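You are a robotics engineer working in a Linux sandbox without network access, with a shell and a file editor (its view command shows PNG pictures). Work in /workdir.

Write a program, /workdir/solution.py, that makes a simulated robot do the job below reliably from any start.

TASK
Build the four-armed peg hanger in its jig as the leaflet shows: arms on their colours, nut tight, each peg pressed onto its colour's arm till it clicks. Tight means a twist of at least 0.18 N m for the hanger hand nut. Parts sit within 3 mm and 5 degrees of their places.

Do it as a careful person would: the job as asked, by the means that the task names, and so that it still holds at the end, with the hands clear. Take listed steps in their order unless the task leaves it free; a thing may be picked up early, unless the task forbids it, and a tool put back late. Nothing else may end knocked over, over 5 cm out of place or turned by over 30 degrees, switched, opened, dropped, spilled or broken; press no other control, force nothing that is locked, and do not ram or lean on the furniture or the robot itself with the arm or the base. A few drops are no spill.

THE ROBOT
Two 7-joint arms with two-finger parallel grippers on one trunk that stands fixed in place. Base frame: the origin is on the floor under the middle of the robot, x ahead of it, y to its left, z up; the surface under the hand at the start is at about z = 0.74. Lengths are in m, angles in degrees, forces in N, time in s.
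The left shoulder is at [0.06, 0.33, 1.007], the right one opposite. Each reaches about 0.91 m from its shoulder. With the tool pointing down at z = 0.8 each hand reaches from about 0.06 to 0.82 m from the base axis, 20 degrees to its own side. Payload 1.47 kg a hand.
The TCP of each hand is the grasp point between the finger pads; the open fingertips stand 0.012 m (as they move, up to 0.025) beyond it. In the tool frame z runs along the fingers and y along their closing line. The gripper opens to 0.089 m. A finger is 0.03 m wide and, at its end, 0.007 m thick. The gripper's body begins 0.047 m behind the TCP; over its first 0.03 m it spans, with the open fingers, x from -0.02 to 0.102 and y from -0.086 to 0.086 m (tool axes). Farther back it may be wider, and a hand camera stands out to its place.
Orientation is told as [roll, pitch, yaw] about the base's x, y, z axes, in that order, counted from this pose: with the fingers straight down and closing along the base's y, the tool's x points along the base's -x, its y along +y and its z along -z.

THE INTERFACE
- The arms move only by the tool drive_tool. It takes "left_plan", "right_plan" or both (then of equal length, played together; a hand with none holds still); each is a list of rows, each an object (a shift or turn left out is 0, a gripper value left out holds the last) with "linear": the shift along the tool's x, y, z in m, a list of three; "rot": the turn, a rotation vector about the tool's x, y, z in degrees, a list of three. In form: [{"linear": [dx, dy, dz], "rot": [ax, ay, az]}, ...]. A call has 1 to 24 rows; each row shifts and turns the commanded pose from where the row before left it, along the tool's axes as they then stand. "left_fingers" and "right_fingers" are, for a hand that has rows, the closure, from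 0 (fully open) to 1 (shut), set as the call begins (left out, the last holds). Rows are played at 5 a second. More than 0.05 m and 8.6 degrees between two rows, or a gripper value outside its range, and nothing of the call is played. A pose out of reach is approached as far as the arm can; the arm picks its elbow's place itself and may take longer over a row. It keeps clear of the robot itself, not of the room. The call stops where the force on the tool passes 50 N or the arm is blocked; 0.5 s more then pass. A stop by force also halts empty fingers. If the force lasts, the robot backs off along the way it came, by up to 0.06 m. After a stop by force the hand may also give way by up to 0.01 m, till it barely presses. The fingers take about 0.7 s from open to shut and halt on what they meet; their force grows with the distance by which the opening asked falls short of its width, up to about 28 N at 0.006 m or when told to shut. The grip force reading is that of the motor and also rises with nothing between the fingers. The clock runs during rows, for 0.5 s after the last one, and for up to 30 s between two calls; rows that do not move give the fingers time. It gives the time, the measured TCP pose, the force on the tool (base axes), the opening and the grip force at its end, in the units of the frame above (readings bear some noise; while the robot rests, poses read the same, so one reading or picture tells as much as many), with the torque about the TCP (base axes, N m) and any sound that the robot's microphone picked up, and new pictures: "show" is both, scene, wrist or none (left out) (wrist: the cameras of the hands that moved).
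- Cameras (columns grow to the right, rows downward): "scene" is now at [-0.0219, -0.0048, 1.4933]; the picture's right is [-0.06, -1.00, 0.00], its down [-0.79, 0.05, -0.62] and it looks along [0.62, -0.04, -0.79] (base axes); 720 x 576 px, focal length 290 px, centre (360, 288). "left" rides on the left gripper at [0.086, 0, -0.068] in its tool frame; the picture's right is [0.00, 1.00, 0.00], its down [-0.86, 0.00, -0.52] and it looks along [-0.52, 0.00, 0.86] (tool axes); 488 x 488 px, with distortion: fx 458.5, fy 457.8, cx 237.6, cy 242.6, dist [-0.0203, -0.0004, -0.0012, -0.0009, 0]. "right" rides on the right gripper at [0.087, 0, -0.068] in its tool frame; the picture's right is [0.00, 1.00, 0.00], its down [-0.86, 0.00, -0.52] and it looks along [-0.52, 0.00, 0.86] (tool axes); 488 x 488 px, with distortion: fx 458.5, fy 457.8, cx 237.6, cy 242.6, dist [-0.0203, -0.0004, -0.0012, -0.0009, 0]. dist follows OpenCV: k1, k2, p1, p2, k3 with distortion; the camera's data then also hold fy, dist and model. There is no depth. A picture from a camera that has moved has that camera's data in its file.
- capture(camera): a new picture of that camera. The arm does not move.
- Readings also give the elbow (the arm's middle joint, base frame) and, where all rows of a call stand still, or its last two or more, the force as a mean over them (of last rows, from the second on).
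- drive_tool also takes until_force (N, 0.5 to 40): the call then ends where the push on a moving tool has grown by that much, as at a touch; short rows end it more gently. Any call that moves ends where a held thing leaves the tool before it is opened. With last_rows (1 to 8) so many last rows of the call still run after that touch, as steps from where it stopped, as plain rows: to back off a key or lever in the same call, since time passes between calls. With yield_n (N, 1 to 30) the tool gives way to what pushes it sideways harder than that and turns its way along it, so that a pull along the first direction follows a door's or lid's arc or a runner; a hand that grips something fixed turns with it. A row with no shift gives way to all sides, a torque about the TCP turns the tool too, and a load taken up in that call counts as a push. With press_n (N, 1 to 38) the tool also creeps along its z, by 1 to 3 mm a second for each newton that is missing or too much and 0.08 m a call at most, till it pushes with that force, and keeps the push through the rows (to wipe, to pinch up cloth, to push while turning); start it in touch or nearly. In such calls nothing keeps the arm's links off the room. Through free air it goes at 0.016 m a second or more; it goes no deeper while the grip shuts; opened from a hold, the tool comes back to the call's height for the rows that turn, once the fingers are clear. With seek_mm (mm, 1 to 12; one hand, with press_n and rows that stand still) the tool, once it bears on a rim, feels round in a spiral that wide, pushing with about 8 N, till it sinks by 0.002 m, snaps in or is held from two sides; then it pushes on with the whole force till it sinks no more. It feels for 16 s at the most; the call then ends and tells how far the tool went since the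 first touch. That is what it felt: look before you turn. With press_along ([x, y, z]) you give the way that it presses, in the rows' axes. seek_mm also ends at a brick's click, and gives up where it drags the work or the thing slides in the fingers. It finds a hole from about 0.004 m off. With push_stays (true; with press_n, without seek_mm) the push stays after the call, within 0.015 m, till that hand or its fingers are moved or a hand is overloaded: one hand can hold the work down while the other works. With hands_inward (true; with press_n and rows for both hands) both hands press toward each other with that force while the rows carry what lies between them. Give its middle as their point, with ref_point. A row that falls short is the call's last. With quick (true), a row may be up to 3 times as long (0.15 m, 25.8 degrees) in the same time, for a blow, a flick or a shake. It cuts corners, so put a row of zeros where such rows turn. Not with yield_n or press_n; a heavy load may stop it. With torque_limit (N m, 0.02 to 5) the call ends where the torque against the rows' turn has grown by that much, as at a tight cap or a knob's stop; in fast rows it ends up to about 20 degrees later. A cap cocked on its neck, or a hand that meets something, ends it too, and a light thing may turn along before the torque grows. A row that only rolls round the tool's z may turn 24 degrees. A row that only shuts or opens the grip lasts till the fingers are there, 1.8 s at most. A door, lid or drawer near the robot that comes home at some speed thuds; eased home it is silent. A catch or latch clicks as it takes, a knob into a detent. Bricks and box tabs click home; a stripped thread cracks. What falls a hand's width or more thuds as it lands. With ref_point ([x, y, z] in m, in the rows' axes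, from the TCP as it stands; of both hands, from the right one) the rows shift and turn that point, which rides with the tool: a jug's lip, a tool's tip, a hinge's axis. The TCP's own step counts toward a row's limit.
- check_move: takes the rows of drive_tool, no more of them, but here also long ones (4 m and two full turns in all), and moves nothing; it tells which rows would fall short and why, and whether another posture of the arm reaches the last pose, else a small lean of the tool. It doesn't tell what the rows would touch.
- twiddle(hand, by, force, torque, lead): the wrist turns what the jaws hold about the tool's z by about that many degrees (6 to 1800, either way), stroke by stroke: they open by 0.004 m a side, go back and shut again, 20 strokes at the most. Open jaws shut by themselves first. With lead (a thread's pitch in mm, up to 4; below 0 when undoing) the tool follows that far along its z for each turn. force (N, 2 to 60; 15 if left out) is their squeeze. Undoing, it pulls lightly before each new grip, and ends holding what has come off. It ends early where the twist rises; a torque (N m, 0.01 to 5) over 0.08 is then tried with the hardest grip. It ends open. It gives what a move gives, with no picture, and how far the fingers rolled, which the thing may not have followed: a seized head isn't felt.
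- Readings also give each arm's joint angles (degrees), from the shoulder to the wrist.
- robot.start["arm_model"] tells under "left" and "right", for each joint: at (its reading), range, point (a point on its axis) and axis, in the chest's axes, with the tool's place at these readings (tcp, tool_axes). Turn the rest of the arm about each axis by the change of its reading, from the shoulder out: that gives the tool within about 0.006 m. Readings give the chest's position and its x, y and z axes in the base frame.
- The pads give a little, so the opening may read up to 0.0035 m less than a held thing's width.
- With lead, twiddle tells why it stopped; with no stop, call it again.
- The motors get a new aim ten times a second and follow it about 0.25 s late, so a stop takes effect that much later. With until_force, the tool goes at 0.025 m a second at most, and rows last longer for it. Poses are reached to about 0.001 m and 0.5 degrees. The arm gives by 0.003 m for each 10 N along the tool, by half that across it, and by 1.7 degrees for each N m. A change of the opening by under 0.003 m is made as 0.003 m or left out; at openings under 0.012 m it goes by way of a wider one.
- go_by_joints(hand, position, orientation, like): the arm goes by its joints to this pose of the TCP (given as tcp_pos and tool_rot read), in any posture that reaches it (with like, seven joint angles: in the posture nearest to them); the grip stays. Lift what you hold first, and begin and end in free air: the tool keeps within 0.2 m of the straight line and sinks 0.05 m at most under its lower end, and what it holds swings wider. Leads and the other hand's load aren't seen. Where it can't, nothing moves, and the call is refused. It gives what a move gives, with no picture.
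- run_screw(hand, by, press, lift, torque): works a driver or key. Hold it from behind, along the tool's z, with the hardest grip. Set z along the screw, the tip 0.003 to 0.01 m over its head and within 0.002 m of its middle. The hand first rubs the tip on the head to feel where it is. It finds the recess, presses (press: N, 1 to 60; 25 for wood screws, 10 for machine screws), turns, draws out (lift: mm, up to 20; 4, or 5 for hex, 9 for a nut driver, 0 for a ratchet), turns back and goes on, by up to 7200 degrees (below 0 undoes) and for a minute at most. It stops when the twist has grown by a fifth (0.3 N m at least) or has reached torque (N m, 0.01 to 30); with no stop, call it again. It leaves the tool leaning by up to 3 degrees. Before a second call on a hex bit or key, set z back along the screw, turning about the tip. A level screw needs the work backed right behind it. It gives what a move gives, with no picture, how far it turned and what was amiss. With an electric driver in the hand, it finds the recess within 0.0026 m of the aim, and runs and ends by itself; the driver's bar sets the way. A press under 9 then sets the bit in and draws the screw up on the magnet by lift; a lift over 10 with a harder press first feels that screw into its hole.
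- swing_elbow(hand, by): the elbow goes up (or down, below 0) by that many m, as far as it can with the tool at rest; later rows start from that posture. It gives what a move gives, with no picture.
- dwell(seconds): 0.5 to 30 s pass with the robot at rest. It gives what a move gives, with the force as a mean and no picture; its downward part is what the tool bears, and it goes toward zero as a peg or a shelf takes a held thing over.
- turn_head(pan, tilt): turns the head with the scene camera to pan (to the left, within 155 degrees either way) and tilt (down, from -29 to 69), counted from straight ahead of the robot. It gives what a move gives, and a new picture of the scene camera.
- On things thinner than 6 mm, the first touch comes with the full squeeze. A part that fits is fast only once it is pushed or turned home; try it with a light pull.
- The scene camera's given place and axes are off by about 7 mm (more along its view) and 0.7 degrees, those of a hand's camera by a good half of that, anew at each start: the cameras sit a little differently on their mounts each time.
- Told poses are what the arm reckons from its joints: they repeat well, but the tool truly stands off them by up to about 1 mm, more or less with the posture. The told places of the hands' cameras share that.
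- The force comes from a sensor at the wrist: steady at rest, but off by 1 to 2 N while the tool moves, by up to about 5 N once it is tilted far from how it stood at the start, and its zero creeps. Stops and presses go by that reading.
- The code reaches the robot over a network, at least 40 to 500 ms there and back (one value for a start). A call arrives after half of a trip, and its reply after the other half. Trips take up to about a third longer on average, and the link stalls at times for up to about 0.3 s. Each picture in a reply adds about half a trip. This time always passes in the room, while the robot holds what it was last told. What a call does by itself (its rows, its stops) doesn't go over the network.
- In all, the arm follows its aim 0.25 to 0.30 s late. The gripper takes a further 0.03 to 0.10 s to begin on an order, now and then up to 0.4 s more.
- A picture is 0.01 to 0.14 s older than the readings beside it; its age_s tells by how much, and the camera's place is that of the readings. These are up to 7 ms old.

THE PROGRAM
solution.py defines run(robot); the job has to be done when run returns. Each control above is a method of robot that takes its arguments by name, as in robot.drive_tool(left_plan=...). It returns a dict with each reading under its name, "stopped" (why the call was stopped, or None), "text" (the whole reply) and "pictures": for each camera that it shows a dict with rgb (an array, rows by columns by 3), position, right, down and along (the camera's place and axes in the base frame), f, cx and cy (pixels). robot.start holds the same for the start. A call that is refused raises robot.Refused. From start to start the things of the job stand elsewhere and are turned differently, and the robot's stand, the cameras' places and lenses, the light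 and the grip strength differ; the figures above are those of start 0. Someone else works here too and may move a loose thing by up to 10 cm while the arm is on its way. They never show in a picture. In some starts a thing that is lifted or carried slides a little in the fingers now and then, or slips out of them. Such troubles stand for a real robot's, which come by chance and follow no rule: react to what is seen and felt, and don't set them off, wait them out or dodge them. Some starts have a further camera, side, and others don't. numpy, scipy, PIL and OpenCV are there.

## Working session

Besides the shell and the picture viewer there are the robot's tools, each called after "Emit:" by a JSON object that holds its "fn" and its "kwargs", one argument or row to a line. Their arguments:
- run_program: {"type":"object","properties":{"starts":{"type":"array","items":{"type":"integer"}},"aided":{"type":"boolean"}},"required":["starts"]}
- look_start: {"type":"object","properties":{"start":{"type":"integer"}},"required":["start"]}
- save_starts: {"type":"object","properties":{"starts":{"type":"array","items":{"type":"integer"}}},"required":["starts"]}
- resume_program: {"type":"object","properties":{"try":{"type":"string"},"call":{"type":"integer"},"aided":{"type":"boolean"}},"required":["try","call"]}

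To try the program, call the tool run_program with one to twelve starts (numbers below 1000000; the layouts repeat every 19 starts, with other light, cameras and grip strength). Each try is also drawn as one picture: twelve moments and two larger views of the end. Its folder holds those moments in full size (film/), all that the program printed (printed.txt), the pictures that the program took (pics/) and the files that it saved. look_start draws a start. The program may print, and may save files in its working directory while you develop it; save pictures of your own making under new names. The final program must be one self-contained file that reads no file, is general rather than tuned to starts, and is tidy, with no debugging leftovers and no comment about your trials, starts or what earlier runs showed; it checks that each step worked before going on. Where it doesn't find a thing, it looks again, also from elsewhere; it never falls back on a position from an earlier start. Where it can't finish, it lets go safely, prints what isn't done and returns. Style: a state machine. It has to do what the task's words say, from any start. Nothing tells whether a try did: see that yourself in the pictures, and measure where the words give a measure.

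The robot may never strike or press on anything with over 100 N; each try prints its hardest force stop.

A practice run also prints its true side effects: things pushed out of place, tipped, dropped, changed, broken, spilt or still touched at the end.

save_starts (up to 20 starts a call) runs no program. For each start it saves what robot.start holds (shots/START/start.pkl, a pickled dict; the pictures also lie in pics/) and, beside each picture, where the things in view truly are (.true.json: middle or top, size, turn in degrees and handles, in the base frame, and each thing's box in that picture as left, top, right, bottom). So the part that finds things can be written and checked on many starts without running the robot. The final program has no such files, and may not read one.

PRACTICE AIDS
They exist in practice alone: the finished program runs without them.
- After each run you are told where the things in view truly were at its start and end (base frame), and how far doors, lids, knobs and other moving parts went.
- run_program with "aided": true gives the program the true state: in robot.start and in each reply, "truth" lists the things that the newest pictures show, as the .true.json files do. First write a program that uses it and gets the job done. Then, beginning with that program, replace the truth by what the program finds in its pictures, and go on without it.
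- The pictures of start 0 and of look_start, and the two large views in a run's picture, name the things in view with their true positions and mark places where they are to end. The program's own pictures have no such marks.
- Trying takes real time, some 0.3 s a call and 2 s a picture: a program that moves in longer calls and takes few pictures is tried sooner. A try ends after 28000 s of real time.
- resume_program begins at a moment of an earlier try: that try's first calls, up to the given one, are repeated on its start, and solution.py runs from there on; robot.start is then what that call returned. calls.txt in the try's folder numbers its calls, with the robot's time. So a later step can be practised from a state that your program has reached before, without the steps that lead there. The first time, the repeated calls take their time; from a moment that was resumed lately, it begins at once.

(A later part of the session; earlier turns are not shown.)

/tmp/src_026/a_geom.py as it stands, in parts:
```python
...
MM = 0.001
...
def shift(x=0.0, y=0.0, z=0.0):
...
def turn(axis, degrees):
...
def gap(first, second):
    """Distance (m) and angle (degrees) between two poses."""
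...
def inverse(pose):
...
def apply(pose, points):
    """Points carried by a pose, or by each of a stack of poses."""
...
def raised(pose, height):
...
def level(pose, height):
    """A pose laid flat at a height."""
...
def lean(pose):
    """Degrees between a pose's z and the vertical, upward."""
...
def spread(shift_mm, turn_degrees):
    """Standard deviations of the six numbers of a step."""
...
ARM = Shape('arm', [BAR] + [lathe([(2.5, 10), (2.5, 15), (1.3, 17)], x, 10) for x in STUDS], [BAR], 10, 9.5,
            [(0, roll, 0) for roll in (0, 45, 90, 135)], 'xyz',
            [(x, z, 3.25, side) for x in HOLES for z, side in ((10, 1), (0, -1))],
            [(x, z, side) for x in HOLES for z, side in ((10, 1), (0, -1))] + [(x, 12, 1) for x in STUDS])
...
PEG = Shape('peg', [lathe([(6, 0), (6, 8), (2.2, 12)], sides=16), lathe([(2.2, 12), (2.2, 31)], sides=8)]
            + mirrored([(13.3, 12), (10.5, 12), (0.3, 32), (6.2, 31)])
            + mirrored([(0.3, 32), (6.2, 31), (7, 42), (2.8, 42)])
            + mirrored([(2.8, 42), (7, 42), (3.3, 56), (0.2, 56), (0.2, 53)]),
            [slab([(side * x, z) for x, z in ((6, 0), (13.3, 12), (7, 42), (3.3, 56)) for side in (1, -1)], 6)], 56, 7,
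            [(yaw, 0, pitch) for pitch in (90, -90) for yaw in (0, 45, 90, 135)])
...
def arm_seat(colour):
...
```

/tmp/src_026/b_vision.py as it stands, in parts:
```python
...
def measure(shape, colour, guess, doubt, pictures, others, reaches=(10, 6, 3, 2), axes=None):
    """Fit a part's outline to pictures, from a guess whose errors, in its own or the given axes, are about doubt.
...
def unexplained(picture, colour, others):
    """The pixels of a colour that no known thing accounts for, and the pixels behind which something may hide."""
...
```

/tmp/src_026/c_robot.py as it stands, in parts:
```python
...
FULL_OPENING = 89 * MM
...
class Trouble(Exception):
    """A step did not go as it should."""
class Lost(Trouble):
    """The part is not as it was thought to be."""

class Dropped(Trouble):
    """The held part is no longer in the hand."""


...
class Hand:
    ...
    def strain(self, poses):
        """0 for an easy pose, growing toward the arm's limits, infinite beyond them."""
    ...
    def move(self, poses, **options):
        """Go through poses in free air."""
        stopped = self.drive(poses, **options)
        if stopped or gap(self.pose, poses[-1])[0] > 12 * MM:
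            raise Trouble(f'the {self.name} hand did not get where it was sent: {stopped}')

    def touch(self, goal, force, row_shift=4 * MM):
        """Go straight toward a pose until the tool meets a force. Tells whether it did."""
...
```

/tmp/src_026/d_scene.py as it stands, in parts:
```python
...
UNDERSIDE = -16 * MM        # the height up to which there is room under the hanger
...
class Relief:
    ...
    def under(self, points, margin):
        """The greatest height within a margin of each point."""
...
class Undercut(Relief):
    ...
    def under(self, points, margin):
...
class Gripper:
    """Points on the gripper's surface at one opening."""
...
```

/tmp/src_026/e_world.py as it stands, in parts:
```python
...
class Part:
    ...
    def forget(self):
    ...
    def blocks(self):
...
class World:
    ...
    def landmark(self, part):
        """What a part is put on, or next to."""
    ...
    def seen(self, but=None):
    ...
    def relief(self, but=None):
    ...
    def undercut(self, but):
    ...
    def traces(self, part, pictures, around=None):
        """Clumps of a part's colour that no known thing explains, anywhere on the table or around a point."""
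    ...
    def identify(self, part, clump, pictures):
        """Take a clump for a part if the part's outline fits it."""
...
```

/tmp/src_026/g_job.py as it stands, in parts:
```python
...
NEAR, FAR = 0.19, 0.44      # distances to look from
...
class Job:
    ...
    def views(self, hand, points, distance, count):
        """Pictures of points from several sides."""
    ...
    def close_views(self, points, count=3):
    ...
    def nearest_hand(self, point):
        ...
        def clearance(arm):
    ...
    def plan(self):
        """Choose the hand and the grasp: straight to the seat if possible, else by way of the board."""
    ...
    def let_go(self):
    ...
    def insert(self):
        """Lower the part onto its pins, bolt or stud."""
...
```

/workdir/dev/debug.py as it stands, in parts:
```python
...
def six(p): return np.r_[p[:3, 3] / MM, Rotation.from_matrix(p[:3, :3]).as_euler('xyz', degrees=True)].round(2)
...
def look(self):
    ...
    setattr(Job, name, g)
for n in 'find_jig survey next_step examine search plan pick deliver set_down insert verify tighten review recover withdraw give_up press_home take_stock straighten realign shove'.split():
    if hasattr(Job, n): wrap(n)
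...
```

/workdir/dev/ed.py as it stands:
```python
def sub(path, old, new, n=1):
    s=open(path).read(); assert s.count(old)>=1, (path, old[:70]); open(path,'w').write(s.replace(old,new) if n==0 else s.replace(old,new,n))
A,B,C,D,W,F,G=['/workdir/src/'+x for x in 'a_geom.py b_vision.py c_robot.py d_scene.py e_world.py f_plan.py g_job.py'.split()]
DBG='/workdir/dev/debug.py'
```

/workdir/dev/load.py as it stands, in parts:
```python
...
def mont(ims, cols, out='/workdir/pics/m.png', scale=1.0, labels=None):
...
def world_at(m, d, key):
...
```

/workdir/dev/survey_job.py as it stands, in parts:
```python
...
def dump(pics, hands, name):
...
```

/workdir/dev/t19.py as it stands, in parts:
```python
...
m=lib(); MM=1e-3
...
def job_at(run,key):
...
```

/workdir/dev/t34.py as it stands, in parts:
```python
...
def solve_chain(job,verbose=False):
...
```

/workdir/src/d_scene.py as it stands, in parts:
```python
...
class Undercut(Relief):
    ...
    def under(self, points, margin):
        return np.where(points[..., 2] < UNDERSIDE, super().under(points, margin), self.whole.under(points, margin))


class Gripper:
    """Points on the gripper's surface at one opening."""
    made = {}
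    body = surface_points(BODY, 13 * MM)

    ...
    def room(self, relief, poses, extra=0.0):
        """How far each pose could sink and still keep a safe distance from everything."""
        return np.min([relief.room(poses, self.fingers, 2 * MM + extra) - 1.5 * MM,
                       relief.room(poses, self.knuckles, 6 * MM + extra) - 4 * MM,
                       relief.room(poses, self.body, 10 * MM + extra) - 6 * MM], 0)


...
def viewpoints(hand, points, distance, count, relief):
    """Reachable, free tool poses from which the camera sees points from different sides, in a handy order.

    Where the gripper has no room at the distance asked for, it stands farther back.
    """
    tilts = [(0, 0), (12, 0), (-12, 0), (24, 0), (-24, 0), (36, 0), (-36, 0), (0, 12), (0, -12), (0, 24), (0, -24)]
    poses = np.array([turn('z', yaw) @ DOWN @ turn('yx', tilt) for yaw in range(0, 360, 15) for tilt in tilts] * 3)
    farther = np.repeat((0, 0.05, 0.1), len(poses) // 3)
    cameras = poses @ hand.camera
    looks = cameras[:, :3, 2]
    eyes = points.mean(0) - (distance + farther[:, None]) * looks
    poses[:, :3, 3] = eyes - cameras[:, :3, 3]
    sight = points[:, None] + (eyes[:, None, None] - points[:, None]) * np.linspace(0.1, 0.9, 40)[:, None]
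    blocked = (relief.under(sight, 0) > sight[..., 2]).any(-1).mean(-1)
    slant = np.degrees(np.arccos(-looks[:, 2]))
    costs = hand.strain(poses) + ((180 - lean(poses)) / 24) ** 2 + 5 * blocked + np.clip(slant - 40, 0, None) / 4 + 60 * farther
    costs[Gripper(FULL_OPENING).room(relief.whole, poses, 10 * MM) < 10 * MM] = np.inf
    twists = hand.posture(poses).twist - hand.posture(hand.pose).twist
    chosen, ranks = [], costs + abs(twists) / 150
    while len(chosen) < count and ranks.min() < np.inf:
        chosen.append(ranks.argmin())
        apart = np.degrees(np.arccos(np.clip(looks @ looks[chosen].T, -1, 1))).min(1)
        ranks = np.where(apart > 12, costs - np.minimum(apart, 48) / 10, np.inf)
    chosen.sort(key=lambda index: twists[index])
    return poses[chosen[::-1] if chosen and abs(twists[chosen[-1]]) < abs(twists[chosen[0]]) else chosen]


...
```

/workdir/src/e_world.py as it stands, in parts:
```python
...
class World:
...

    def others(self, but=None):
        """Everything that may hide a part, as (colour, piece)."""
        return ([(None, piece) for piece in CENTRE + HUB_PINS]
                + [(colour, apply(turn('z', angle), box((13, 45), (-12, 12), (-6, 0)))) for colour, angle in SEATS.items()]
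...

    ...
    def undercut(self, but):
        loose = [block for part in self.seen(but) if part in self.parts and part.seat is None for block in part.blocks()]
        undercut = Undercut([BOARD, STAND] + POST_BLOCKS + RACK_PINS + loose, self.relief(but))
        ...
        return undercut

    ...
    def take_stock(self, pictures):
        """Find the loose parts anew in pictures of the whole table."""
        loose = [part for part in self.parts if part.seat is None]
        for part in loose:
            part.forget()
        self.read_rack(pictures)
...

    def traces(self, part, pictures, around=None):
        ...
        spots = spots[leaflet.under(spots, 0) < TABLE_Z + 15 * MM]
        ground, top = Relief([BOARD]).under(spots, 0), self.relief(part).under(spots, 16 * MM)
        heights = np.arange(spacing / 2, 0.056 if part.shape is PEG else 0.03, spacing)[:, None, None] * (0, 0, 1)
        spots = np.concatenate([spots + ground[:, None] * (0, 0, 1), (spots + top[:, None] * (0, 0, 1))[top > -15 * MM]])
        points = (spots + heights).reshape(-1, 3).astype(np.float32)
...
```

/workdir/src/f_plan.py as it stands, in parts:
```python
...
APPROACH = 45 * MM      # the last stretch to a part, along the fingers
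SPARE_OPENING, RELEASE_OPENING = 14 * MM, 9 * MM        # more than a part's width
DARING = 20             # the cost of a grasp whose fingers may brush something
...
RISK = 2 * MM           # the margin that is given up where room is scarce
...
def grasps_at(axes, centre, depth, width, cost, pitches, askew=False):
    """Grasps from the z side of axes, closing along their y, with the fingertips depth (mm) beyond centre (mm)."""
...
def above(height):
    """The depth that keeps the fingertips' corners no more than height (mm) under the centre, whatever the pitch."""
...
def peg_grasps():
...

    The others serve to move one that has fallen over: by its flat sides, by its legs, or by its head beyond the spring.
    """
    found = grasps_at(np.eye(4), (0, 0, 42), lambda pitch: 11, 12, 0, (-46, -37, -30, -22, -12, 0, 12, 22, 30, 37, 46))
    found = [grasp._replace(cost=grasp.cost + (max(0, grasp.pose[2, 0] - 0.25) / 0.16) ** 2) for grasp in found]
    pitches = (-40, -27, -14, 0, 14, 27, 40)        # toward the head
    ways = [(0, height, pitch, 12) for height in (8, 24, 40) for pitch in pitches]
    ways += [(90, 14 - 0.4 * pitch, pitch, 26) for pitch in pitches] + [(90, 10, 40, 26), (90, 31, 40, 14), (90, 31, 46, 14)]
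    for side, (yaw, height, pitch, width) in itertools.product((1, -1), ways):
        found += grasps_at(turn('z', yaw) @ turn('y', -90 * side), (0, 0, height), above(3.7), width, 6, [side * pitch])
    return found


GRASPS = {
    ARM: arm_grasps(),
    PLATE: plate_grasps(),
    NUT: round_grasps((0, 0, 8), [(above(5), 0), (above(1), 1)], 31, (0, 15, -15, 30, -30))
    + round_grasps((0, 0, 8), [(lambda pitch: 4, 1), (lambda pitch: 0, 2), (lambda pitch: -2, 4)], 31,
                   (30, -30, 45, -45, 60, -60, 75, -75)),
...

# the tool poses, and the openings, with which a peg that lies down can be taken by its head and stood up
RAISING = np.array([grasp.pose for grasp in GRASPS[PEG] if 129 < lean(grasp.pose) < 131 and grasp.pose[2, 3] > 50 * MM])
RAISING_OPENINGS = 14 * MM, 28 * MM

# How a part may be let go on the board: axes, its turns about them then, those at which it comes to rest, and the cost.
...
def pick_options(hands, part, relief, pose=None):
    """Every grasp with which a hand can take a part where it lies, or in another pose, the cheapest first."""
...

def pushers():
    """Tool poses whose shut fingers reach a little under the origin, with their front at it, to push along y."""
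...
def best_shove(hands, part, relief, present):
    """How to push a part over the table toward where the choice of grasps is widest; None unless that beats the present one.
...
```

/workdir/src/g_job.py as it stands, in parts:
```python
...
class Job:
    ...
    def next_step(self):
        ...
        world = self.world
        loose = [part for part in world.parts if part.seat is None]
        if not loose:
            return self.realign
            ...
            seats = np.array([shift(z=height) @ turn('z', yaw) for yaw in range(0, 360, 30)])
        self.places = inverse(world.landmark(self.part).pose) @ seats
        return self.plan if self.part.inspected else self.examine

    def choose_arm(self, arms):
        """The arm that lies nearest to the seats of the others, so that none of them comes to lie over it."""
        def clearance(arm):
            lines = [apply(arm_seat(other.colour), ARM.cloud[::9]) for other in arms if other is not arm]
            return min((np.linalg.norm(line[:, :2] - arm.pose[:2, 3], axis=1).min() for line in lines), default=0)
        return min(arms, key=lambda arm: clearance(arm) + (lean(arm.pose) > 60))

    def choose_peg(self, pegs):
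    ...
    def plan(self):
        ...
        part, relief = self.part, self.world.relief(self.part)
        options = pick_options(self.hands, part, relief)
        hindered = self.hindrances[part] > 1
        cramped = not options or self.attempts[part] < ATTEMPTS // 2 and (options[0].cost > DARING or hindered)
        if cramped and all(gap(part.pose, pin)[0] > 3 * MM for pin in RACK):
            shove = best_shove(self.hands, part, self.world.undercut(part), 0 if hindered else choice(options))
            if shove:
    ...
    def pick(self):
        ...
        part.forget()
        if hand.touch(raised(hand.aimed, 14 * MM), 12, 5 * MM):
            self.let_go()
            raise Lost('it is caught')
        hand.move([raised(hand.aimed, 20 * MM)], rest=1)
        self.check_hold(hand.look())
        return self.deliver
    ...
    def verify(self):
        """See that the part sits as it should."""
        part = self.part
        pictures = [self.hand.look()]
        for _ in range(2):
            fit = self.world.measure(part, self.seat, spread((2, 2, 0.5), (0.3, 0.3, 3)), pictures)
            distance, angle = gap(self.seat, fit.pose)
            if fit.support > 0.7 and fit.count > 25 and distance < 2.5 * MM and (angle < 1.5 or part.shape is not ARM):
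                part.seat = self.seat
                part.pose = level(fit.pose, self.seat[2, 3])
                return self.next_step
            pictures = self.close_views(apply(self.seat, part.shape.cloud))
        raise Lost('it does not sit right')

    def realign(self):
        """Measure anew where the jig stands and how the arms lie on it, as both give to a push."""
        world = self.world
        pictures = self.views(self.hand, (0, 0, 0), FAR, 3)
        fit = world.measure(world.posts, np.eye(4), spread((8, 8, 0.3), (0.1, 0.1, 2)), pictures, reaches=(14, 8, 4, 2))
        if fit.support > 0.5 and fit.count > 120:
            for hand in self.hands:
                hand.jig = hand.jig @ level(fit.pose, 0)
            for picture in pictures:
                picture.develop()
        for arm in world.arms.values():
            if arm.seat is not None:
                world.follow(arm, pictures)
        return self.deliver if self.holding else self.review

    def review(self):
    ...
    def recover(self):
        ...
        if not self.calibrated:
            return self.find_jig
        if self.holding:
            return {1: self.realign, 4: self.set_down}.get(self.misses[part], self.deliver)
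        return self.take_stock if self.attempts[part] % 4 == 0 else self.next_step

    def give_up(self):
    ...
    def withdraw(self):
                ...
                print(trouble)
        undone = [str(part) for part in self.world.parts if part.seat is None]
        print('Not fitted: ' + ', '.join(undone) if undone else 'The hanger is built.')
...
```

View /workdir/pics/m.png

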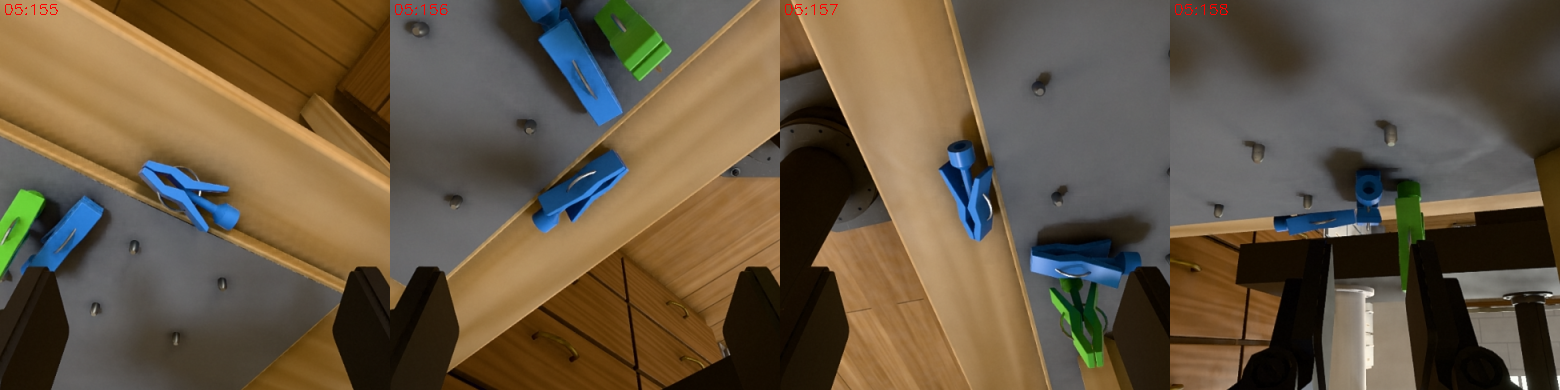

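```bash
cd /workdir; cp -r src /tmp/src_027; python - <<'E'
import sys; sys.path.insert(0,'dev')
from ed import *
# viewpoints free at any opening
sub(D,"""    costs[Gripper(FULL_OPENING).room(relief.whole, poses, 10 * MM) < 10 * MM] = np.inf
""","""    for opening in np.linspace(FULL_OPENING, 0, 4):
        left = np.flatnonzero(costs < np.inf)
        costs[left[Gripper(opening).room(relief.whole, poses[left], 10 * MM) < 10 * MM]] = np.inf
""")
sub(D,"""    Where the gripper has no room at the distance asked for, it stands farther back.""","""    Where the gripper, open or shut, has no room at the distance asked for, it stands farther back.""")
sub(D,"""        return np.where(points[..., 2] < UNDERSIDE, super().under(points, margin), self.whole.under(points, margin))
""","""        return np.where(points[..., 2] < UNDERSIDE, super().under(points, margin), self.whole.under(points, margin))

    def covers(self, poses, points):
        \"\"\"Whether, at each pose, one of the points lies under the hanger.\"\"\"
        placed = apply(poses, points)
        return ((placed[..., 2] < UNDERSIDE) & (self.whole.under(placed, 6 * MM) > UNDERSIDE)).any(-1)
""")
# peg grasps
sub(F,"""    The others serve to move one that has fallen over: by its flat sides, by its legs, or by its head beyond the spring.
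""","""    The others serve to move one that has fallen over: by its flat sides, by its legs, or by its spring.
""")
sub(F,"""    pitches = (-40, -27, -14, 0, 14, 27, 40)        # toward the head
    ways = [(0, height, pitch, 12) for height in (8, 24, 40) for pitch in pitches]
    ways += [(90, 14 - 0.4 * pitch, pitch, 26) for pitch in pitches] + [(90, 10, 40, 26), (90, 31, 40, 14), (90, 31, 46, 14)]
    for side, (yaw, height, pitch, width) in itertools.product((1, -1), ways):
        found += grasps_at(turn('z', yaw) @ turn('y', -90 * side), (0, 0, height), above(3.7), width, 6, [side * pitch])
    return found
""","""    places = [(0, 15, 5.5, 12), (0, 28, 5.5, 12), (0, 42, 5.5, 12), (90, 15, 4.3, 26), (90, 30, 4.3, 26)]
    pitches = (-40, -27, -14, 0, 14, 27, 40, 47)        # toward the head
    for side, pitch, (yaw, height, depth, width) in itertools.product((1, -1), pitches, places):
        axes = turn('z', yaw) @ turn('y', -90 * side)
        found += grasps_at(axes, (0, 0, height - 0.4 * pitch), above(depth), width, 6, [side * pitch])
    return found
""")
sub(F,"""# the tool poses, and the openings, with which a peg that lies down can be taken by its head and stood up
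RAISING = np.array([grasp.pose for grasp in GRASPS[PEG] if 129 < lean(grasp.pose) < 131 and grasp.pose[2, 3] > 50 * MM])
RAISING_OPENINGS = 14 * MM, 28 * MM
""","""# the tool poses, and the openings, with which a peg that lies down can be taken and stood up
RAISING = np.array([grasp.pose for grasp in GRASPS[PEG] if 129 < lean(grasp.pose) < 131 and grasp.pose[2, 3] > 30 * MM])
RAISING_OPENINGS = 26 * MM, 40 * MM
""")
sub(F,"""def pushers():""","""def way_out(hand, tool, grasp, part, relief):
    \"\"\"Tool poses that take a part, just lifted, further up and clear of the hanger; none if there is no way.\"\"\"
    load = apply(inverse(grasp.pose), part.shape.cloud)
    if not relief.covers(tool, load):
        return [raised(tool, SECOND_LIFT)]
    starts = np.array([raised(tool, SECOND_LIFT), tool])
    ways = np.array([[turn('z', angle) @ shift(distance) @ turn('z', -angle) for distance in np.arange(0, 0.16, 0.006)]
                     for angle in range(0, 360, 15)]) @ starts[:, None, None]
    room = np.minimum(Gripper(grasp.width).room(relief, ways, -RISK), relief.room(ways, load, 0)).reshape(ways.shape[:3])
    free = np.logical_and.accumulate((room > 0) & (hand.strain(ways) < np.inf), axis=2)
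    ends = np.argwhere(free & ~relief.covers(ways, load[::3]))
    if not len(ends):
        return []
    start, angle, step = ends[ends[:, 2].argmin()]
    return [starts[start], ways[start, angle, step], ways[0, angle, step]]


def pushers():""")
sub(F,"""SPARE_OPENING, RELEASE_OPENING =""","""FIRST_LIFT, SECOND_LIFT = 14 * MM, 20 * MM      # of a part that is picked up; the first is felt
SPARE_OPENING, RELEASE_OPENING =""")
# job
sub(G,"""        options = pick_options(self.hands, part, relief)
        hindered =""","""        options, undercut = pick_options(self.hands, part, relief), self.world.undercut(part)
        if undercut.covers(part.pose, part.shape.cloud):
            options = [option for option in options[:40]
                       if way_out(option.hand, raised(part.pose @ option.grasp.pose, FIRST_LIFT), option.grasp, part, undercut)]
        hindered =""")
sub(G,"best_shove(self.hands, part, self.world.undercut(part), 0","best_shove(self.hands, part, undercut, 0")
sub(G,"""        if hand.touch(raised(hand.aimed, 14 * MM), 12, 5 * MM):
            self.let_go()
            raise Lost('it is caught')
        hand.move([raised(hand.aimed, 20 * MM)], rest=1)
""","""        way = way_out(hand, raised(hand.aimed, FIRST_LIFT), self.grasp, part, self.world.undercut(part))
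        if not way or hand.touch(raised(hand.aimed, FIRST_LIFT), 12, 5 * MM):
            self.hindrances[part] += 1
            self.let_go()
            raise Lost('it is caught')
        for pose in way:
            hand.move([pose], row_shift=SECOND_LIFT, rest=1)
""")
sub(G,"""        self.places = inverse(world.landmark(self.part).pose) @ seats
        return self.plan if self.part.inspected else self.examine
""","""        self.places = inverse(world.landmark(self.part).pose) @ seats
        if first is world.plate:
            return self.check_arms
        return self.plan if self.part.inspected else self.examine
""")
sub(G,"""        \"\"\"The arm that lies nearest to the seats of the others, so that none of them comes to lie over it.\"\"\"
""","""        \"\"\"The arm that lies nearest to the seats of the others, so that none of them comes to lie over it.\"\"\"
""")
sub(G,"""            lines = [apply(arm_seat(other.colour), ARM.cloud[::9]) for other in arms if other is not arm]
            return min((np.linalg.norm(line[:, :2] - arm.pose[:2, 3], axis=1).min() for line in lines), default=0)
        return min(arms, key=lambda arm: clearance(arm) + (lean(arm.pose) > 60))
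""","""            lines = [apply(arm_seat(other.colour), ARM.cloud[::9]) for other in arms if other is not arm]
            return min((np.linalg.norm(line[:, :2] - arm.pose[:2, 3], axis=1).min() for line in lines), default=0)
        return min(arms, key=lambda arm: clearance(arm) + (lean(arm.pose) > 60 and clearance(arm) > ARM.size))
""")
sub(G,"""        \"\"\"See that the part sits as it should.\"\"\"
        part = self.part
        pictures = [self.hand.look()]
        for _ in range(2):
            fit = self.world.measure(part, self.seat, spread((2, 2, 0.5), (0.3, 0.3, 3)), pictures)
            distance, angle = gap(self.seat, fit.pose)
            if fit.support > 0.7 and fit.count > 25 and distance < 2.5 * MM and (angle < 1.5 or part.shape is not ARM):
                part.seat = self.seat
                part.pose = level(fit.pose, self.seat[2, 3])
                return self.next_step
            pictures = self.close_views(apply(self.seat, part.shape.cloud))
        raise Lost('it does not sit right')
""","""        \"\"\"See that the part sits as it should.\"\"\"
        if not self.sits(self.part, self.seat, [self.hand.look()]):
            raise Lost('it does not sit right')
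        return self.next_step

    def check_arms(self):
        \"\"\"See that all arms are still on their seats, before the plate covers them.\"\"\"
        pictures = self.views(self.nearest_hand(np.zeros(3)), (0, 0, 0), FAR, 2)
        for arm in self.world.arms.values():
            if not self.sits(arm, arm.seat, pictures):
                self.part = arm
                arm.forget()
                raise Lost('it is off its seat')
        return self.examine

    def sits(self, part, seat, pictures):
        \"\"\"Whether the pictures, or else closer ones, show a part on a seat. If so, that is noted.\"\"\"
        for closer in (False, True):
            pictures = self.close_views(apply(seat, part.shape.cloud)) if closer else pictures
            fit = self.world.measure(part, seat, spread((2, 2, 0.5), (0.3, 0.3, 3)), pictures)
            distance, angle = gap(seat, fit.pose)
            if fit.support > 0.7 and fit.count > 25 and distance < 2.5 * MM and (angle < 1.5 or part.shape is not ARM):
                part.seat, part.pose = seat, level(fit.pose, seat[2, 3])
                return True
        return False
""")
sub(G,"""        pictures = self.views(self.hand, (0, 0, 0), FAR, 3)
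        fit = world""","""        pictures = self.views(self.hand if self.holding else self.nearest_hand(np.zeros(3)), (0, 0, 0), FAR, 3)
        fit = world""")
sub(G,"""        return self.deliver if self.holding else self.review
""","""        if self.holding:
            return self.deliver
        return self.next_step if world.loose() else self.review
""")
sub(G,"""        loose = [part for part in world.parts if part.seat is None]
        if not loose:""","""        loose = world.loose()
        if not loose:""")
sub(G,"undone = [str(part) for part in self.world.parts if part.seat is None]","undone = [str(part) for part in self.world.loose()]")
sub(W,"""    def others(self, but=None):""","""    def loose(self):
        return [part for part in self.parts if part.seat is None]

    def others(self, but=None):""")
sub(W,"""        loose = [part for part in self.parts if part.seat is None]
        for part in loose:
            part.forget()""","""        loose = self.loose()
        for part in loose:
            part.forget()""")
sub(W,"""loose = [block for part in self.seen(but) if part in self.parts and part.seat is None for block in part.blocks()]""","""loose = [block for part in self.seen(but) if part in self.loose() for block in part.blocks()]""")
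sub(C,"""class Dropped(Trouble):""","""class Blocked(Trouble):
    \"\"\"A hand was held up on its way, and may have moved something.\"\"\"


class Dropped(Trouble):""")
sub(C,"raise Trouble(f'the {self.name} hand did not get","raise Blocked(f'the {self.name} hand did not get")
sub(G,"""            return self.find_jig
        if self.holding:""","""            return self.find_jig
        if isinstance(trouble, Blocked):
            return self.realign
        if self.holding:""")
sub(W,"""self.relief(part).under(spots, 16 * MM)""","""self.relief(part).under(spots, max(16 * MM, part.shape.size / 2))""")
sub(W,"""[top > -15 * MM]])""","""[top > -40 * MM]])""")
sub(DBG,"take_stock straighten realign shove'","take_stock straighten realign shove check_arms'")
E
cat dev/load.py dev/t19.py dev/t34.py; grep -n "TROUBLE\|DROP\|STATE search\|recognise white" runs/026_start113/log.txt | sed 's/  */ /g' | cut -c1-150
```

```text
import pickle, types, numpy as np, cv2, sys, os
def lib(*names):
    m = types.ModuleType('sol')
    exec(compile(''.join(open(f'/workdir/src/{n}').read() for n in sorted(os.listdir('/workdir/src')) if n.endswith('.py') and (not names or n[0] in names)), 'sol', 'exec'), m.__dict__)
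    return m
def load(m, path):
    d = pickle.load(open(path, 'rb'))
    hands = {}
    for n, h in d['hands'].items():
        hands[n] = types.SimpleNamespace(name=n, opening=0.089, **h)
    pics = []
    for p in d['pics']:
        h = hands[p['hand']]; h.opening = p['opening']; h.told = lambda p=p: p['told_tool']
        raw = p['raw'] if getattr(p['raw'], 'ndim', 1) == 3 else cv2.imdecode(p['raw'], 1)
        t = p['told']
        pic = m.Picture(dict(rgb=raw, position=t[:3, 3], right=t[:3, 0], down=t[:3, 1], along=t[:3, 2], f=p['focal'][0], fy=p['focal'][1], cx=p['centre'][0], cy=p['centre'][1], dist=p['distortion']), h)
        pic.tag = p['tag']; pics.append(pic)
    return hands, pics, d
def mont(ims, cols, out='/workdir/pics/m.png', scale=1.0, labels=None):
    ims = [np.ascontiguousarray(i) for i in ims]
    if scale != 1: ims = [cv2.resize(i, None, fx=scale, fy=scale, interpolation=cv2.INTER_AREA if scale < 1 else cv2.INTER_CUBIC) for i in ims]
    h = max(i.shape[0] for i in ims); w = max(i.shape[1] for i in ims)
    rows = -(-len(ims) // cols); M = np.zeros((rows * h, cols * w, 3), np.uint8)
    for k, i in enumerate(ims):
        i = i.copy()
        cv2.putText(i, str(labels[k] if labels else k), (3, 14), 0, 0.5, (255, 0, 0), 1)
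        M[k // cols * h:k // cols * h + i.shape[0], k % cols * w:k % cols * w + i.shape[1]] = i
    cv2.imwrite(out, M[..., ::-1])

np.set_printoptions(suppress=True, linewidth=250, precision=2)
from scipy.spatial.transform import Rotation
def six(p): return np.r_[p[:3, 3] * 1000, Rotation.from_matrix(p[:3, :3]).as_euler('xyz', degrees=True)].round(2)
def world_at(m, d, key):
    w = m.World(); s = pickle.loads(d['snaps'][key]); w.leaflet = d['leaflet']
    for p, v in zip(w.parts, s['parts']): p.__dict__.update(v)
    return w, s
def draw(m, pic, shape, pose, im=None, col=(255, 255, 255), z=1):
    im = cv2.resize(pic.raw, None, fx=z, fy=z, interpolation=cv2.INTER_CUBIC) if im is None else im
    pts, _ = m.outline(pic, shape, pose, 2.0); r, _ = m.rims(pic, shape, pose)
    for u in pic.project(m.apply(pose, np.r_[pts, r])): cv2.circle(im, tuple(np.rint((u + .5) * z - .5).astype(int).tolist()), 0, col, -1)
    return im
import sys,time; sys.path.insert(0,'dev')
from load import *
m=lib(); MM=1e-3
def hands_at(s):
    out=[]
    for n in ('right','left'):
        H=m.Hand.__new__(m.Hand); H.__dict__.update(s['hands'][n]); H.name=n; H.side=1 if n=='left' else -1; out.append(H)
    return out
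def job_at(run,key):
    d=pickle.load(open(f'runs/{run}/dump.pkl','rb')); w,s=world_at(m,d,key); part=w.parts[s['part']]
    job=m.Job.__new__(m.Job); job.hands=hands_at(s); job.world=w; job.part=part
    job.attempts=m.Counter(); job.misses=m.Counter(); job.hindrances=m.Counter()
    if 'places' in s['rest']: job.places=s['rest']['places']
    else: job.places=m.inverse(w.landmark(part).pose)@s['rest']['seats']
    return job
def chain(run,key,fix=None):
    job=job_at(run,key); w,part=job.world,job.part
    if fix is not None: part.pose=fix(part.pose)
    print(run,part,six(part.pose),'leaflet',(w.leaflet[[0,-1]]*1e3).round().tolist())
    for i in range(5):
        t=time.time()
        print('  options',len(m.pick_options(job.hands,part,w.relief(part))))
        try: job.plan()
        except m.Trouble as e: print('  ',e); return
        g=job.grasp; tool=part.pose@g.pose
        print('  pick',job.hand.name,six(g.pose),g.askew,'tool',six(tool)[:3],'lean',round(180-m.lean(tool)),'spare',round(float(job.hand.posture(tool).spare),3),'cpu',round(time.time()-t,1))
        part.pose=None; relief=w.relief()
        c,seat=m.best_seat(job.hand,part,g,job.seats,relief)
        if c<np.inf: print('  seat',round(c,1)); return
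        c,pose=m.best_stopover(job.hand,g,*m.stopovers(job.hands,part,job.seats,relief),relief)
        print('  lay',round(c,1),six(pose),'lean',round(180-m.lean(pose@g.pose)))
        roll=six(pose)[3]; rest=min(m.LAYINGS[part.shape],key=lambda l:abs(l[0]-roll))[1]
        mid=m.apply(pose,part.shape.middle[None])[0]; p=m.shift(*mid[:2],0)@m.turn('z',m.heading(pose))@m.turn('x',rest)@m.frame(-part.shape.middle)
        part.pose=m.raised(p,m.BOARD_Z-m.apply(p,part.shape.cloud)[:,2].min())
if __name__=='__main__':
    chain('015_start45',(188,'plan'))
    chain('015_start48',(208,'plan'))
import sys,warnings; sys.path.insert(0,'dev'); warnings.simplefilter('ignore')
from t19 import *
def rest_on(part,pose,z=m.BOARD_Z): return m.raised(pose,z-m.apply(pose,part.shape.cloud)[:,2].min())
def pushed(part,job):
    tool=part.pose@job.grasp.pose; tips=m.apply(tool,m.Gripper(0).fingers); pts=m.apply(part.pose,part.shape.cloud); c=pts.mean(0)
    u=m.unit(job.way); tips=tips[tips[:,2]<tips[:,2].min()+5*MM]; f=tips[tips@u>(tips@u).max()-2*MM].mean(0); e=np.cross(f-c,u)[2]
    if abs(e)<8*MM or part.shape in (m.NUT,m.PLATE): return m.frame(job.way)@part.pose
    L=np.r_[np.linalg.svd((pts-c)[:,:2],full_matrices=False)[2][0],0]; k=np.cross(L,u)[2]; lever=L*e/k if abs(k)>.3 else L*0
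    a=np.degrees(np.linalg.norm(job.way)*e/(lever@lever+part.shape.size**2/3)); s=m.frame(c+lever)
    return m.frame(job.way)@s@m.turn('z',a)@m.inverse(s)@part.pose
def solve_chain(job,verbose=False):
    w,part=job.world,job.part; out=[]
    job.attempts=m.Counter()
    for i in range(12):
        t=time.time()
        try: st=job.plan()
        except m.Trouble as e: return out+['NOGRASP']
        if st==job.shove:
            out.append(f'{"PUSH" if job.grasp.approach>0.05 else "push"}{round(np.linalg.norm(job.way)*1e3)}/t{round(180-m.lean(part.pose@job.grasp.pose))}'); part.pose=pushed(part,job); job.attempts[part]+=1; continue
        if verbose=='grasp': return out+['GRASP']
        g=job.grasp; tool=part.pose@g.pose
        out.append(f'{job.hand.name[0]}{round(180-m.lean(g.pose))}/t{round(180-m.lean(tool))}/w{round(g.width*1e3)}+{round((g.opening-g.width)*1e3)}')
        part.pose=None; relief=w.relief()
        c,seat=m.best_seat(job.hand,part,g,job.seats,relief)
        if c<np.inf: return out+['SEAT']
        c,pose=m.best_stopover(job.hand,g,*m.stopovers(job.hands,part,job.seats,relief),relief)
        if c==np.inf: return out+['NOPLACE']
        out.append(f'lay{round(float(m.lean(pose)))}'+(f'({round(time.time()-t)}s)' if verbose else ''))
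        if part.shape is not m.PEG:
            roll=six(pose)[3]; rest=min(m.LAYINGS[part.shape],key=lambda l:abs(l[1]-roll))[2] if part.shape is m.ARM else 0
            mid=m.apply(pose,part.shape.middle[None])[0]; pose=m.shift(*mid[:2],0)@m.turn('z',m.heading(pose))@m.turn('x',rest)@m.frame(-part.shape.middle)
        part.pose=rest_on(part,pose); job.attempts[part]+=1
    return out+['LOOP']
if __name__=='__main__':
    job=job_at('021_start75',(640,'plan')); print(solve_chain(job,True))
82: recognise white clamp plate pics [22, 21] clump 2609 [-116. 379. -79.] sup 0.98 n 163 pose [-116.02 378.25 -84.59 0.54 -0.72 -58.73]
118:DROPS {1: 0.8546230036657789, 4: 0.3431746601471253, 11: 0.3225813951209472, 8: 0.8854307374218768}
211:FORCED DROP blue arm [-48.36 83.11 48.1 0.13 0.23 119.27]
219:STATE search #150 blue arm
473: recognise white clamp plate pics [77, 78, 79] clump 9891 [-116. 380. -79.] sup 0.87 n 453 pose [-115.48 377.41 -84.57 -0.1 0.01 -2.59]
496:FORCED DROP white clamp plate [-78.88 250.66 42.46 1.47 -1.33 17.35]
504:STATE search #332 white clamp plate
669:TROUBLE Trouble it is not to be found
703: recognise white clamp plate pics [159, 160, 161, 162] clump 1519 [-78. 266. -71.] sup 0.19 n 66 pose [-73.36 271.77 -56.7 164.21 -11.4 80.89]
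708:STATE search #527 white clamp plate
860:TROUBLE Trouble it is not to be found
```

```bash
cd /workdir; cat > dev/t52.py <<'E'
import sys; sys.path.insert(0,'dev')
from t34 import *
job=job_at('026_start109',(224,'plan')); t=time.time(); st=job.plan(); print(st.__name__, six(job.grasp.pose), time.time()-t)
p=job.part; u=job.world.undercut(p); tool=m.raised(p.pose@job.grasp.pose,.014)
t=time.time(); print([six(w)[:3] for w in m.way_out(job.hand,tool,job.grasp,p,u)], six(tool), time.time()-t)
# plate on pegs
hands,pics,d=load(m,'runs/026_start113/dump.pkl'); w,s=world_at(m,d,(332,'search'))
ps=[p for p in pics if p.tag=='search']
for n in (3,6):
    t=time.time(); cl=w.traces(w.plate,ps[:n]); print([(len(c),(c.mean(0)*1e3).round()) for c in cl],time.time()-t)
    if cl: print(w.identify(w.plate,cl[0],ps[:3]), six(w.plate.pose) if w.plate.pose is not None else None)
# displaced jig
hands,pics,d=load(m,'runs/026_start95/dump.pkl'); w,s=world_at(m,d,(481,'take_stock'))
for reaches,sd in (((14,8,4,2),8),((40,24,14,8,4,2),20)):
  for idx in ([110,111,113],[116,117,118],[110,111]):
    f=w.measure(w.posts,np.eye(4),m.spread((sd,sd,.3),(.1,.1,3)),[pics[i] for i in idx],reaches=reaches); print(reaches,idx,round(f.support,2),f.count,six(f.pose))
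for run,key in (('026_start97',(519,'plan')),('026_start97',(545,'plan')),('026_start105',(817,'plan'))):
    job=job_at(run,key); print(run,six(job.part.pose),solve_chain(job,True))
E
python dev/t52.py; grep -n "def measure" -A48 src/b_vision.py
```

```text
pick [ 51.8   12.44 -16.54  30.75  12.09   7.11] 3.346867084503174
[array([ -52.11, -111.75,  -17.61]), array([ -67.11, -137.73,  -17.61]), array([ -67.11, -137.73,  -17.61])] [ -52.11 -111.75  -37.61  165.91  -13.54 -145.87] 0.15194082260131836
[] 0.23945140838623047
[(87, array([-20.,  45., -70.], dtype=float32))] 0.37151241302490234
False None
(14, 8, 4, 2) [110, 111, 113] 0.83 226 [ 0.56 -0.13  0.15 -0.    0.   -0.05]
(14, 8, 4, 2) [116, 117, 118] 0.78 243 [-0.08 -0.55  0.11  0.01 -0.02  0.02]
(14, 8, 4, 2) [110, 111] 0.83 188 [ 0.5  -0.07  0.14  0.   -0.   -0.08]
(40, 24, 14, 8, 4, 2) [110, 111, 113] 0.83 226 [ 0.56 -0.13  0.15 -0.    0.   -0.05]
(40, 24, 14, 8, 4, 2) [116, 117, 118] 0.78 243 [-0.08 -0.55  0.11  0.01 -0.02  0.02]
(40, 24, 14, 8, 4, 2) [110, 111] 0.83 188 [ 0.51 -0.07  0.14  0.   -0.   -0.08]
026_start97 [ 15.29 136.37 -78.6  -90.3   -0.52 110.72] ['l90/t1/w26+14', 'lay90(1s)', 'l90/t0/w26+14', 'lay90(1s)', 'l90/t0/w26+14', 'lay90(1s)', 'l90/t0/w26+14', 'lay90(1s)', 'l90/t0/w26+14', 'lay90(1s)', 'l90/t0/w26+14', 'lay90(1s)', 'l90/t0/w26+14', 'lay90(1s)', 'l90/t0/w26+14', 'lay90(1s)', 'l90/t0/w26+14', 'lay90(1s)', 'l90/t0/w26+14', 'lay90(1s)', 'l90/t0/w26+14', 'lay90(1s)', 'l90/t0/w26+14', 'lay90(1s)', 'LOOP']
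026_start97 [103.79 324.63 -78.62 -90.04   0.04 150.73] ['l43/t47/w26+14', 'lay0(2s)', 'l0/t0/w12+14', 'SEAT']
026_start105 [-84.83 199.69 -70.82 174.15  85.38 -19.63] ['push26/t0', 'l90/t5/w12+14', 'lay95(1s)', 'l50/t45/w12+14', 'lay0(2s)', 'l0/t0/w12+14', 'SEAT']
294:def measure(shape, colour, guess, doubt, pictures, others, reaches=(10, 6, 3, 2), axes=None):
295-    """Fit a part's outline to pictures, from a guess whose errors, in its own or the given axes, are about doubt.
296-
297-    others are the (colour, piece) pairs that may hide it. The arm's reckoning errs a little with its posture, so
298-    each of several pictures may see the part a little aside.
299-    """
300-    def fitted(unknowns):
301-        return axes @ nudge(unknowns[:6]) @ place
302-
303-    def as_seen(unknowns):
304-        pose = fitted(unknowns)
305-        return [frame(picture.camera[:3, :2] @ aside) @ pose for picture, aside in zip(pictures, unknowns[6:].reshape(-1, 2))]
306-
307-    def errors(unknowns):
308-        return np.concatenate([misfit(edges, edges.picture.to_camera @ pose)
309-                               for edges, pose in zip(sightings, as_seen(unknowns)) if edges])
310-
311-    axes = guess if axes is None else axes
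312-    place = inverse(axes) @ guess
313-    blinds = [screens(picture, shape, colour, guess, others) for picture in pictures]
314-    prior = np.r_[doubt / 2, np.full(2 * len(pictures), 0.2 * MM if len(pictures) > 1 else 1e-6)]
315-    best = np.zeros(len(prior))
316-    slack = max(shape.roughness * picture.focal[0] / gap(picture.camera, guess)[0] for picture in pictures)
317-    for reach in np.add(reaches, round(slack)):
318-        sightings, sought = zip(*(part_edges(picture, shape, colour, pose, blind, reach)
319-                                  for picture, pose, blind in zip(pictures, as_seen(best), blinds)))
320-        if not any(edges and len(edges.points) for edges in sightings):
321-            return Fit(guess, 0.0, 0)
322-        best = solve(errors, best, prior, reach / 2.5)
323-    count = int((abs(errors(best)) < 1.2 + slack).sum())
324-    return Fit(fitted(best), count / sum(sought), count)
325-
326-
327-def likeness(shape, pose, pictures):
328-    """How well the holes and studs that a pose lets see stand out from the smooth faces."""
329-    score = 0.0
330-    for picture in pictures:
331-        eye = apply(inverse(pose), picture.camera[None, :3, 3])[0]
332-        for x, z, side in shape.marks:
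333-            patch = lathe([(radius, z) for radius in (1, 2, 3, 4)], x, 12)
334-            pixels = picture.project(apply(pose, patch))
335-            if side * unit(eye - (x * MM, 0, z * MM))[2] > 0.3 and picture.shows(pixels).all():
336-                brightness = picture.at(picture.rgb, pixels).max(1) + 1
337-                uneven = brightness - patch @ np.linalg.lstsq(patch + (0, 0, MM), brightness, rcond=None)[0]
338-                score += np.clip(uneven.std() / brightness.mean() / 0.035 - 1, -1, 1)
339-    return score
340-
341-
342-# ---------------------------------------------------------------- finding a part
```

```bash
cd /workdir; python - <<'E'
import sys; sys.path.insert(0,'dev')
from ed import *
sub(D,"relief.room(poses, self.fingers, 2 * MM + extra) - 1.5 * MM","relief.room(poses, self.fingers, 2 * MM + extra) - MM")
E
cat > dev/t53.py <<'E'
import sys; sys.path.insert(0,'dev')
from t34 import *
for run,key in (('026_start97',(519,'plan')),('026_start105',(817,'plan'))):
    job=job_at(run,key); print(run,six(job.part.pose),solve_chain(job,True))
hands,pics,d=load(m,'runs/026_start113/dump.pkl'); w,s=world_at(m,d,(332,'search'))
ps=[p for p in pics if p.tag=='search']
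print([ (str(p),six(p.pose)[:3]) for p in w.seen() if p.shape is m.PEG and p.pose[1,3]>0])
ims=[p.raw for p in ps[:3]]+[cv2.cvtColor((m.unexplained(p,'white',w.others(w.plate))[0]*255).astype(np.uint8),cv2.COLOR_GRAY2RGB) for p in ps[:3]]
mont(ims,3)
E
python dev/t53.py; sed -n 342,450p src/b_vision.py
```

```text
026_start97 [ 15.29 136.37 -78.6  -90.3   -0.52 110.72] ['l90/t1/w26+14', 'lay90(1s)', 'l90/t0/w26+14', 'lay90(2s)', 'l90/t0/w26+14', 'lay90(2s)', 'l90/t0/w26+14', 'lay90(2s)', 'l90/t0/w26+14', 'lay90(2s)', 'l90/t0/w26+14', 'lay90(2s)', 'l90/t0/w26+14', 'lay90(2s)', 'l90/t0/w26+14', 'lay90(2s)', 'l90/t0/w26+14', 'lay90(2s)', 'l90/t0/w26+14', 'lay90(2s)', 'l90/t0/w26+14', 'lay90(2s)', 'l90/t0/w26+14', 'lay90(2s)', 'LOOP']
026_start105 [-84.83 199.69 -70.82 174.15  85.38 -19.63] ['push26/t0', 'l90/t5/w12+14', 'lay95(1s)', 'l50/t45/w12+14', 'lay0(2s)', 'l0/t0/w12+14', 'SEAT']
[('pink peg', array([-62., 185., -86.])), ('yellow peg', array([-62., 301., -86.])), ('yellow peg', array([-120.,  243.,  -86.])), ('blue peg', array([-62., 243., -86.])), ('blue peg', array([-120.,  301.,  -86.])), ('green peg', array([-120.,  185.,  -86.]))]
# ---------------------------------------------------------------- finding a part

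def unexplained(picture, colour, others):
    """The pixels of a colour that no known thing accounts for, and the pixels behind which something may hide."""
    fingers = [apply(picture.tool, piece) for piece in finger_pieces(picture.opening) + knuckle_pieces(picture.opening)]
    grow = np.ones((7, 7), np.uint8)
    alike = cv2.dilate(covered(picture, [piece for tint, piece in others if tint in (colour, 'any')]), grow)
    blind = cv2.dilate(covered(picture, fingers + [piece for _, piece in others]), grow)
    mask = white_discs(picture) if colour == 'white' else picture.masks[colour].astype(np.uint8)
    mask = cv2.morphologyEx(mask & ~alike, cv2.MORPH_OPEN, np.ones((3, 3), np.uint8))
    return cv2.morphologyEx(mask, cv2.MORPH_CLOSE, np.ones((5, 5), np.uint8)), blind


def white_discs(picture):
    """Pale patches about the plate's size that stand out from their surroundings at some brightness."""
    discs = np.zeros(picture.paleness.shape, np.uint8)
    for brightness in np.geomspace(60, 205, 14):
        pale = cv2.morphologyEx((picture.paleness > brightness).astype(np.uint8), cv2.MORPH_OPEN, np.ones((3, 3), np.uint8))
        for contour in cv2.findContours(pale, cv2.RETR_EXTERNAL, cv2.CHAIN_APPROX_SIMPLE)[0]:
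            if cv2.contourArea(contour) > 400:
                flat = np.float32(picture.on_level(contour[:, 0], BOARD_Z)[:, :2])
                radius = cv2.minEnclosingCircle(flat)[1]
                if 33 * MM < radius < 62 * MM and cv2.contourArea(flat) > 0.4 * np.pi * radius ** 2:
                    disc = cv2.fillConvexPoly(np.zeros_like(discs), cv2.convexHull(contour), 1)
                    if np.median(picture.paleness[disc > 0]) > 1.2 * brightness:
                        discs |= disc
    return discs


def carve(points, views):
    """For each point, how many views show the colour there; 0 where a view shows something else."""
    votes = np.zeros(len(points), int)
    alive = np.arange(len(points))
    for picture, mask, blind in views:
        pixels = picture.project(points[alive])
        inside = picture.shows(pixels, 0)
        hit = inside & (picture.at(mask, pixels) > 0)
        votes[alive[hit]] += 1
        near = picture.at(cv2.dilate(mask, np.ones((5, 5), np.uint8)) | blind, pixels) > 0
        votes[alive[inside & ~near]] = 0
        alive = alive[near | ~inside]
    return votes


def clumps(points, votes, spacing):
    """The groups of neighbouring points with votes, the best seen first."""
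    points, votes = points[votes > 0], votes[votes > 0]
    if not len(points):
        return []
    cells = np.floor((points - points.min(0)) / (2.5 * spacing)).astype(int)
    grid = np.zeros(cells.max(0) + 1, bool)
    grid[tuple(cells.T)] = True
    labels = ndimage.label(grid, np.ones((3, 3, 3)))[0][tuple(cells.T)]
    weights = np.bincount(labels, votes ** 2)
    return [points[labels == label] for label in np.argsort(-weights) if (labels == label).sum() >= 12]


def guesses(shape, clump):
    """Rough poses in which a part may fill a clump of points."""
    middle = clump.mean(0)
    longest = np.linalg.svd((clump - middle) * (1, 1, 0.5), full_matrices=False)[2][0]
    for along in (unit(longest * (1, 1, 0)), np.eye(3)[2]) if shape is PEG else (longest,):
        across = unit(np.cross((1e-3, 0, 1), along))
        extent = np.percentile((clump - middle) @ along, (0.5, 99.5))
        slack = shape.size - np.ptp(extent) / 2
        for offset in (0, -slack, slack) if shape is ARM and abs(slack) > 6 * MM else (0,):
            place = frame(middle + (extent.mean() + offset) * along, np.c_[along, across, np.cross(along, across)])
            yield from (place @ posture @ frame(-shape.middle) for posture in shape.postures)


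def recognise(shape, colour, clump, pictures, others):
    """The pose of a part that fills a clump of points, out of all the ways in which it may lie."""
    fits = [measure(shape, colour, guess, spread(8, 25), pictures, others, (14, 9, 5, 2)) for guess in guesses(shape, clump)]
    fits.sort(key=lambda fit: -fit.support * fit.count)
    twins = [measure(shape, colour, fit.pose @ flip, spread(4, 10), pictures, others, (5, 3, 2))
             for fit in fits[:2] for flip in shape.look_alikes]
    most = max(fit.count for fit in twins) + 1
    return max(twins, key=lambda fit: fit.support + fit.count / most + 0.04 * likeness(shape, fit.pose, pictures))


def leaflet_points(foot, low, high):
    """Points over a leaflet that leans back from the y axis of foot, between two values of y."""
    x, y = (grid.ravel() for grid in np.meshgrid(np.arange(-2 * MM, 0.3, 1.4 * MM), np.arange(low, high, 1.4 * MM)))
    return apply(foot, np.c_[x, y, TABLE_Z + np.minimum((x + 4 * MM) * LEAFLET_SLOPE, LEAFLET_HEIGHT)])


def find_leaflet(pictures):
    """Points over the leaflet and its stand, from the line where its paper meets the table; or None."""
    points = []
    for picture in pictures:
        paper = cv2.morphologyEx((picture.paleness > 75).astype(np.uint8), cv2.MORPH_OPEN, np.ones((3, 3), np.uint8))
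        border = (cv2.dilate(picture.masks['wood'].astype(np.uint8), np.ones((5, 5), np.uint8)) & paper) > 0
        if border.any():
            points.append(picture.on_level(np.argwhere(border)[:, ::-1], TABLE_Z))
    points = np.concatenate(points + [np.zeros((0, 3))])
    points = points[(points[:, 0] > 0.15) & (points[:, 0] < 0.42) & (abs(points[:, 1]) < 0.4)]
    line = points[:0]
    for angle in np.arange(-25, 25.1, 0.5):
        depth = apply(turn('z', -angle), points)[:, 0]
        counts, steps = np.histogram(depth, np.arange(0.1, 0.5, 2 * MM))
        foot = steps[np.convolve(counts, (1, 1, 1), 'same').argmax()] + MM
        line = max(line, points[abs(depth - foot) < 3 * MM], key=len)
    if len(line) < 300:
        return None
    slope, depth = np.polyfit(line[:, 1], line[:, 0], 1)
    place = shift(depth) @ turn('z', -np.degrees(np.arctan(slope)))
    low, high = np.percentile(apply(inverse(place), line)[:, 1], (0.5, 99.5))
    unseen = max(0.0, LEAFLET_WIDTH - (high - low)) + 10 * MM
    return leaflet_points(place, low - unseen, high + unseen)
```

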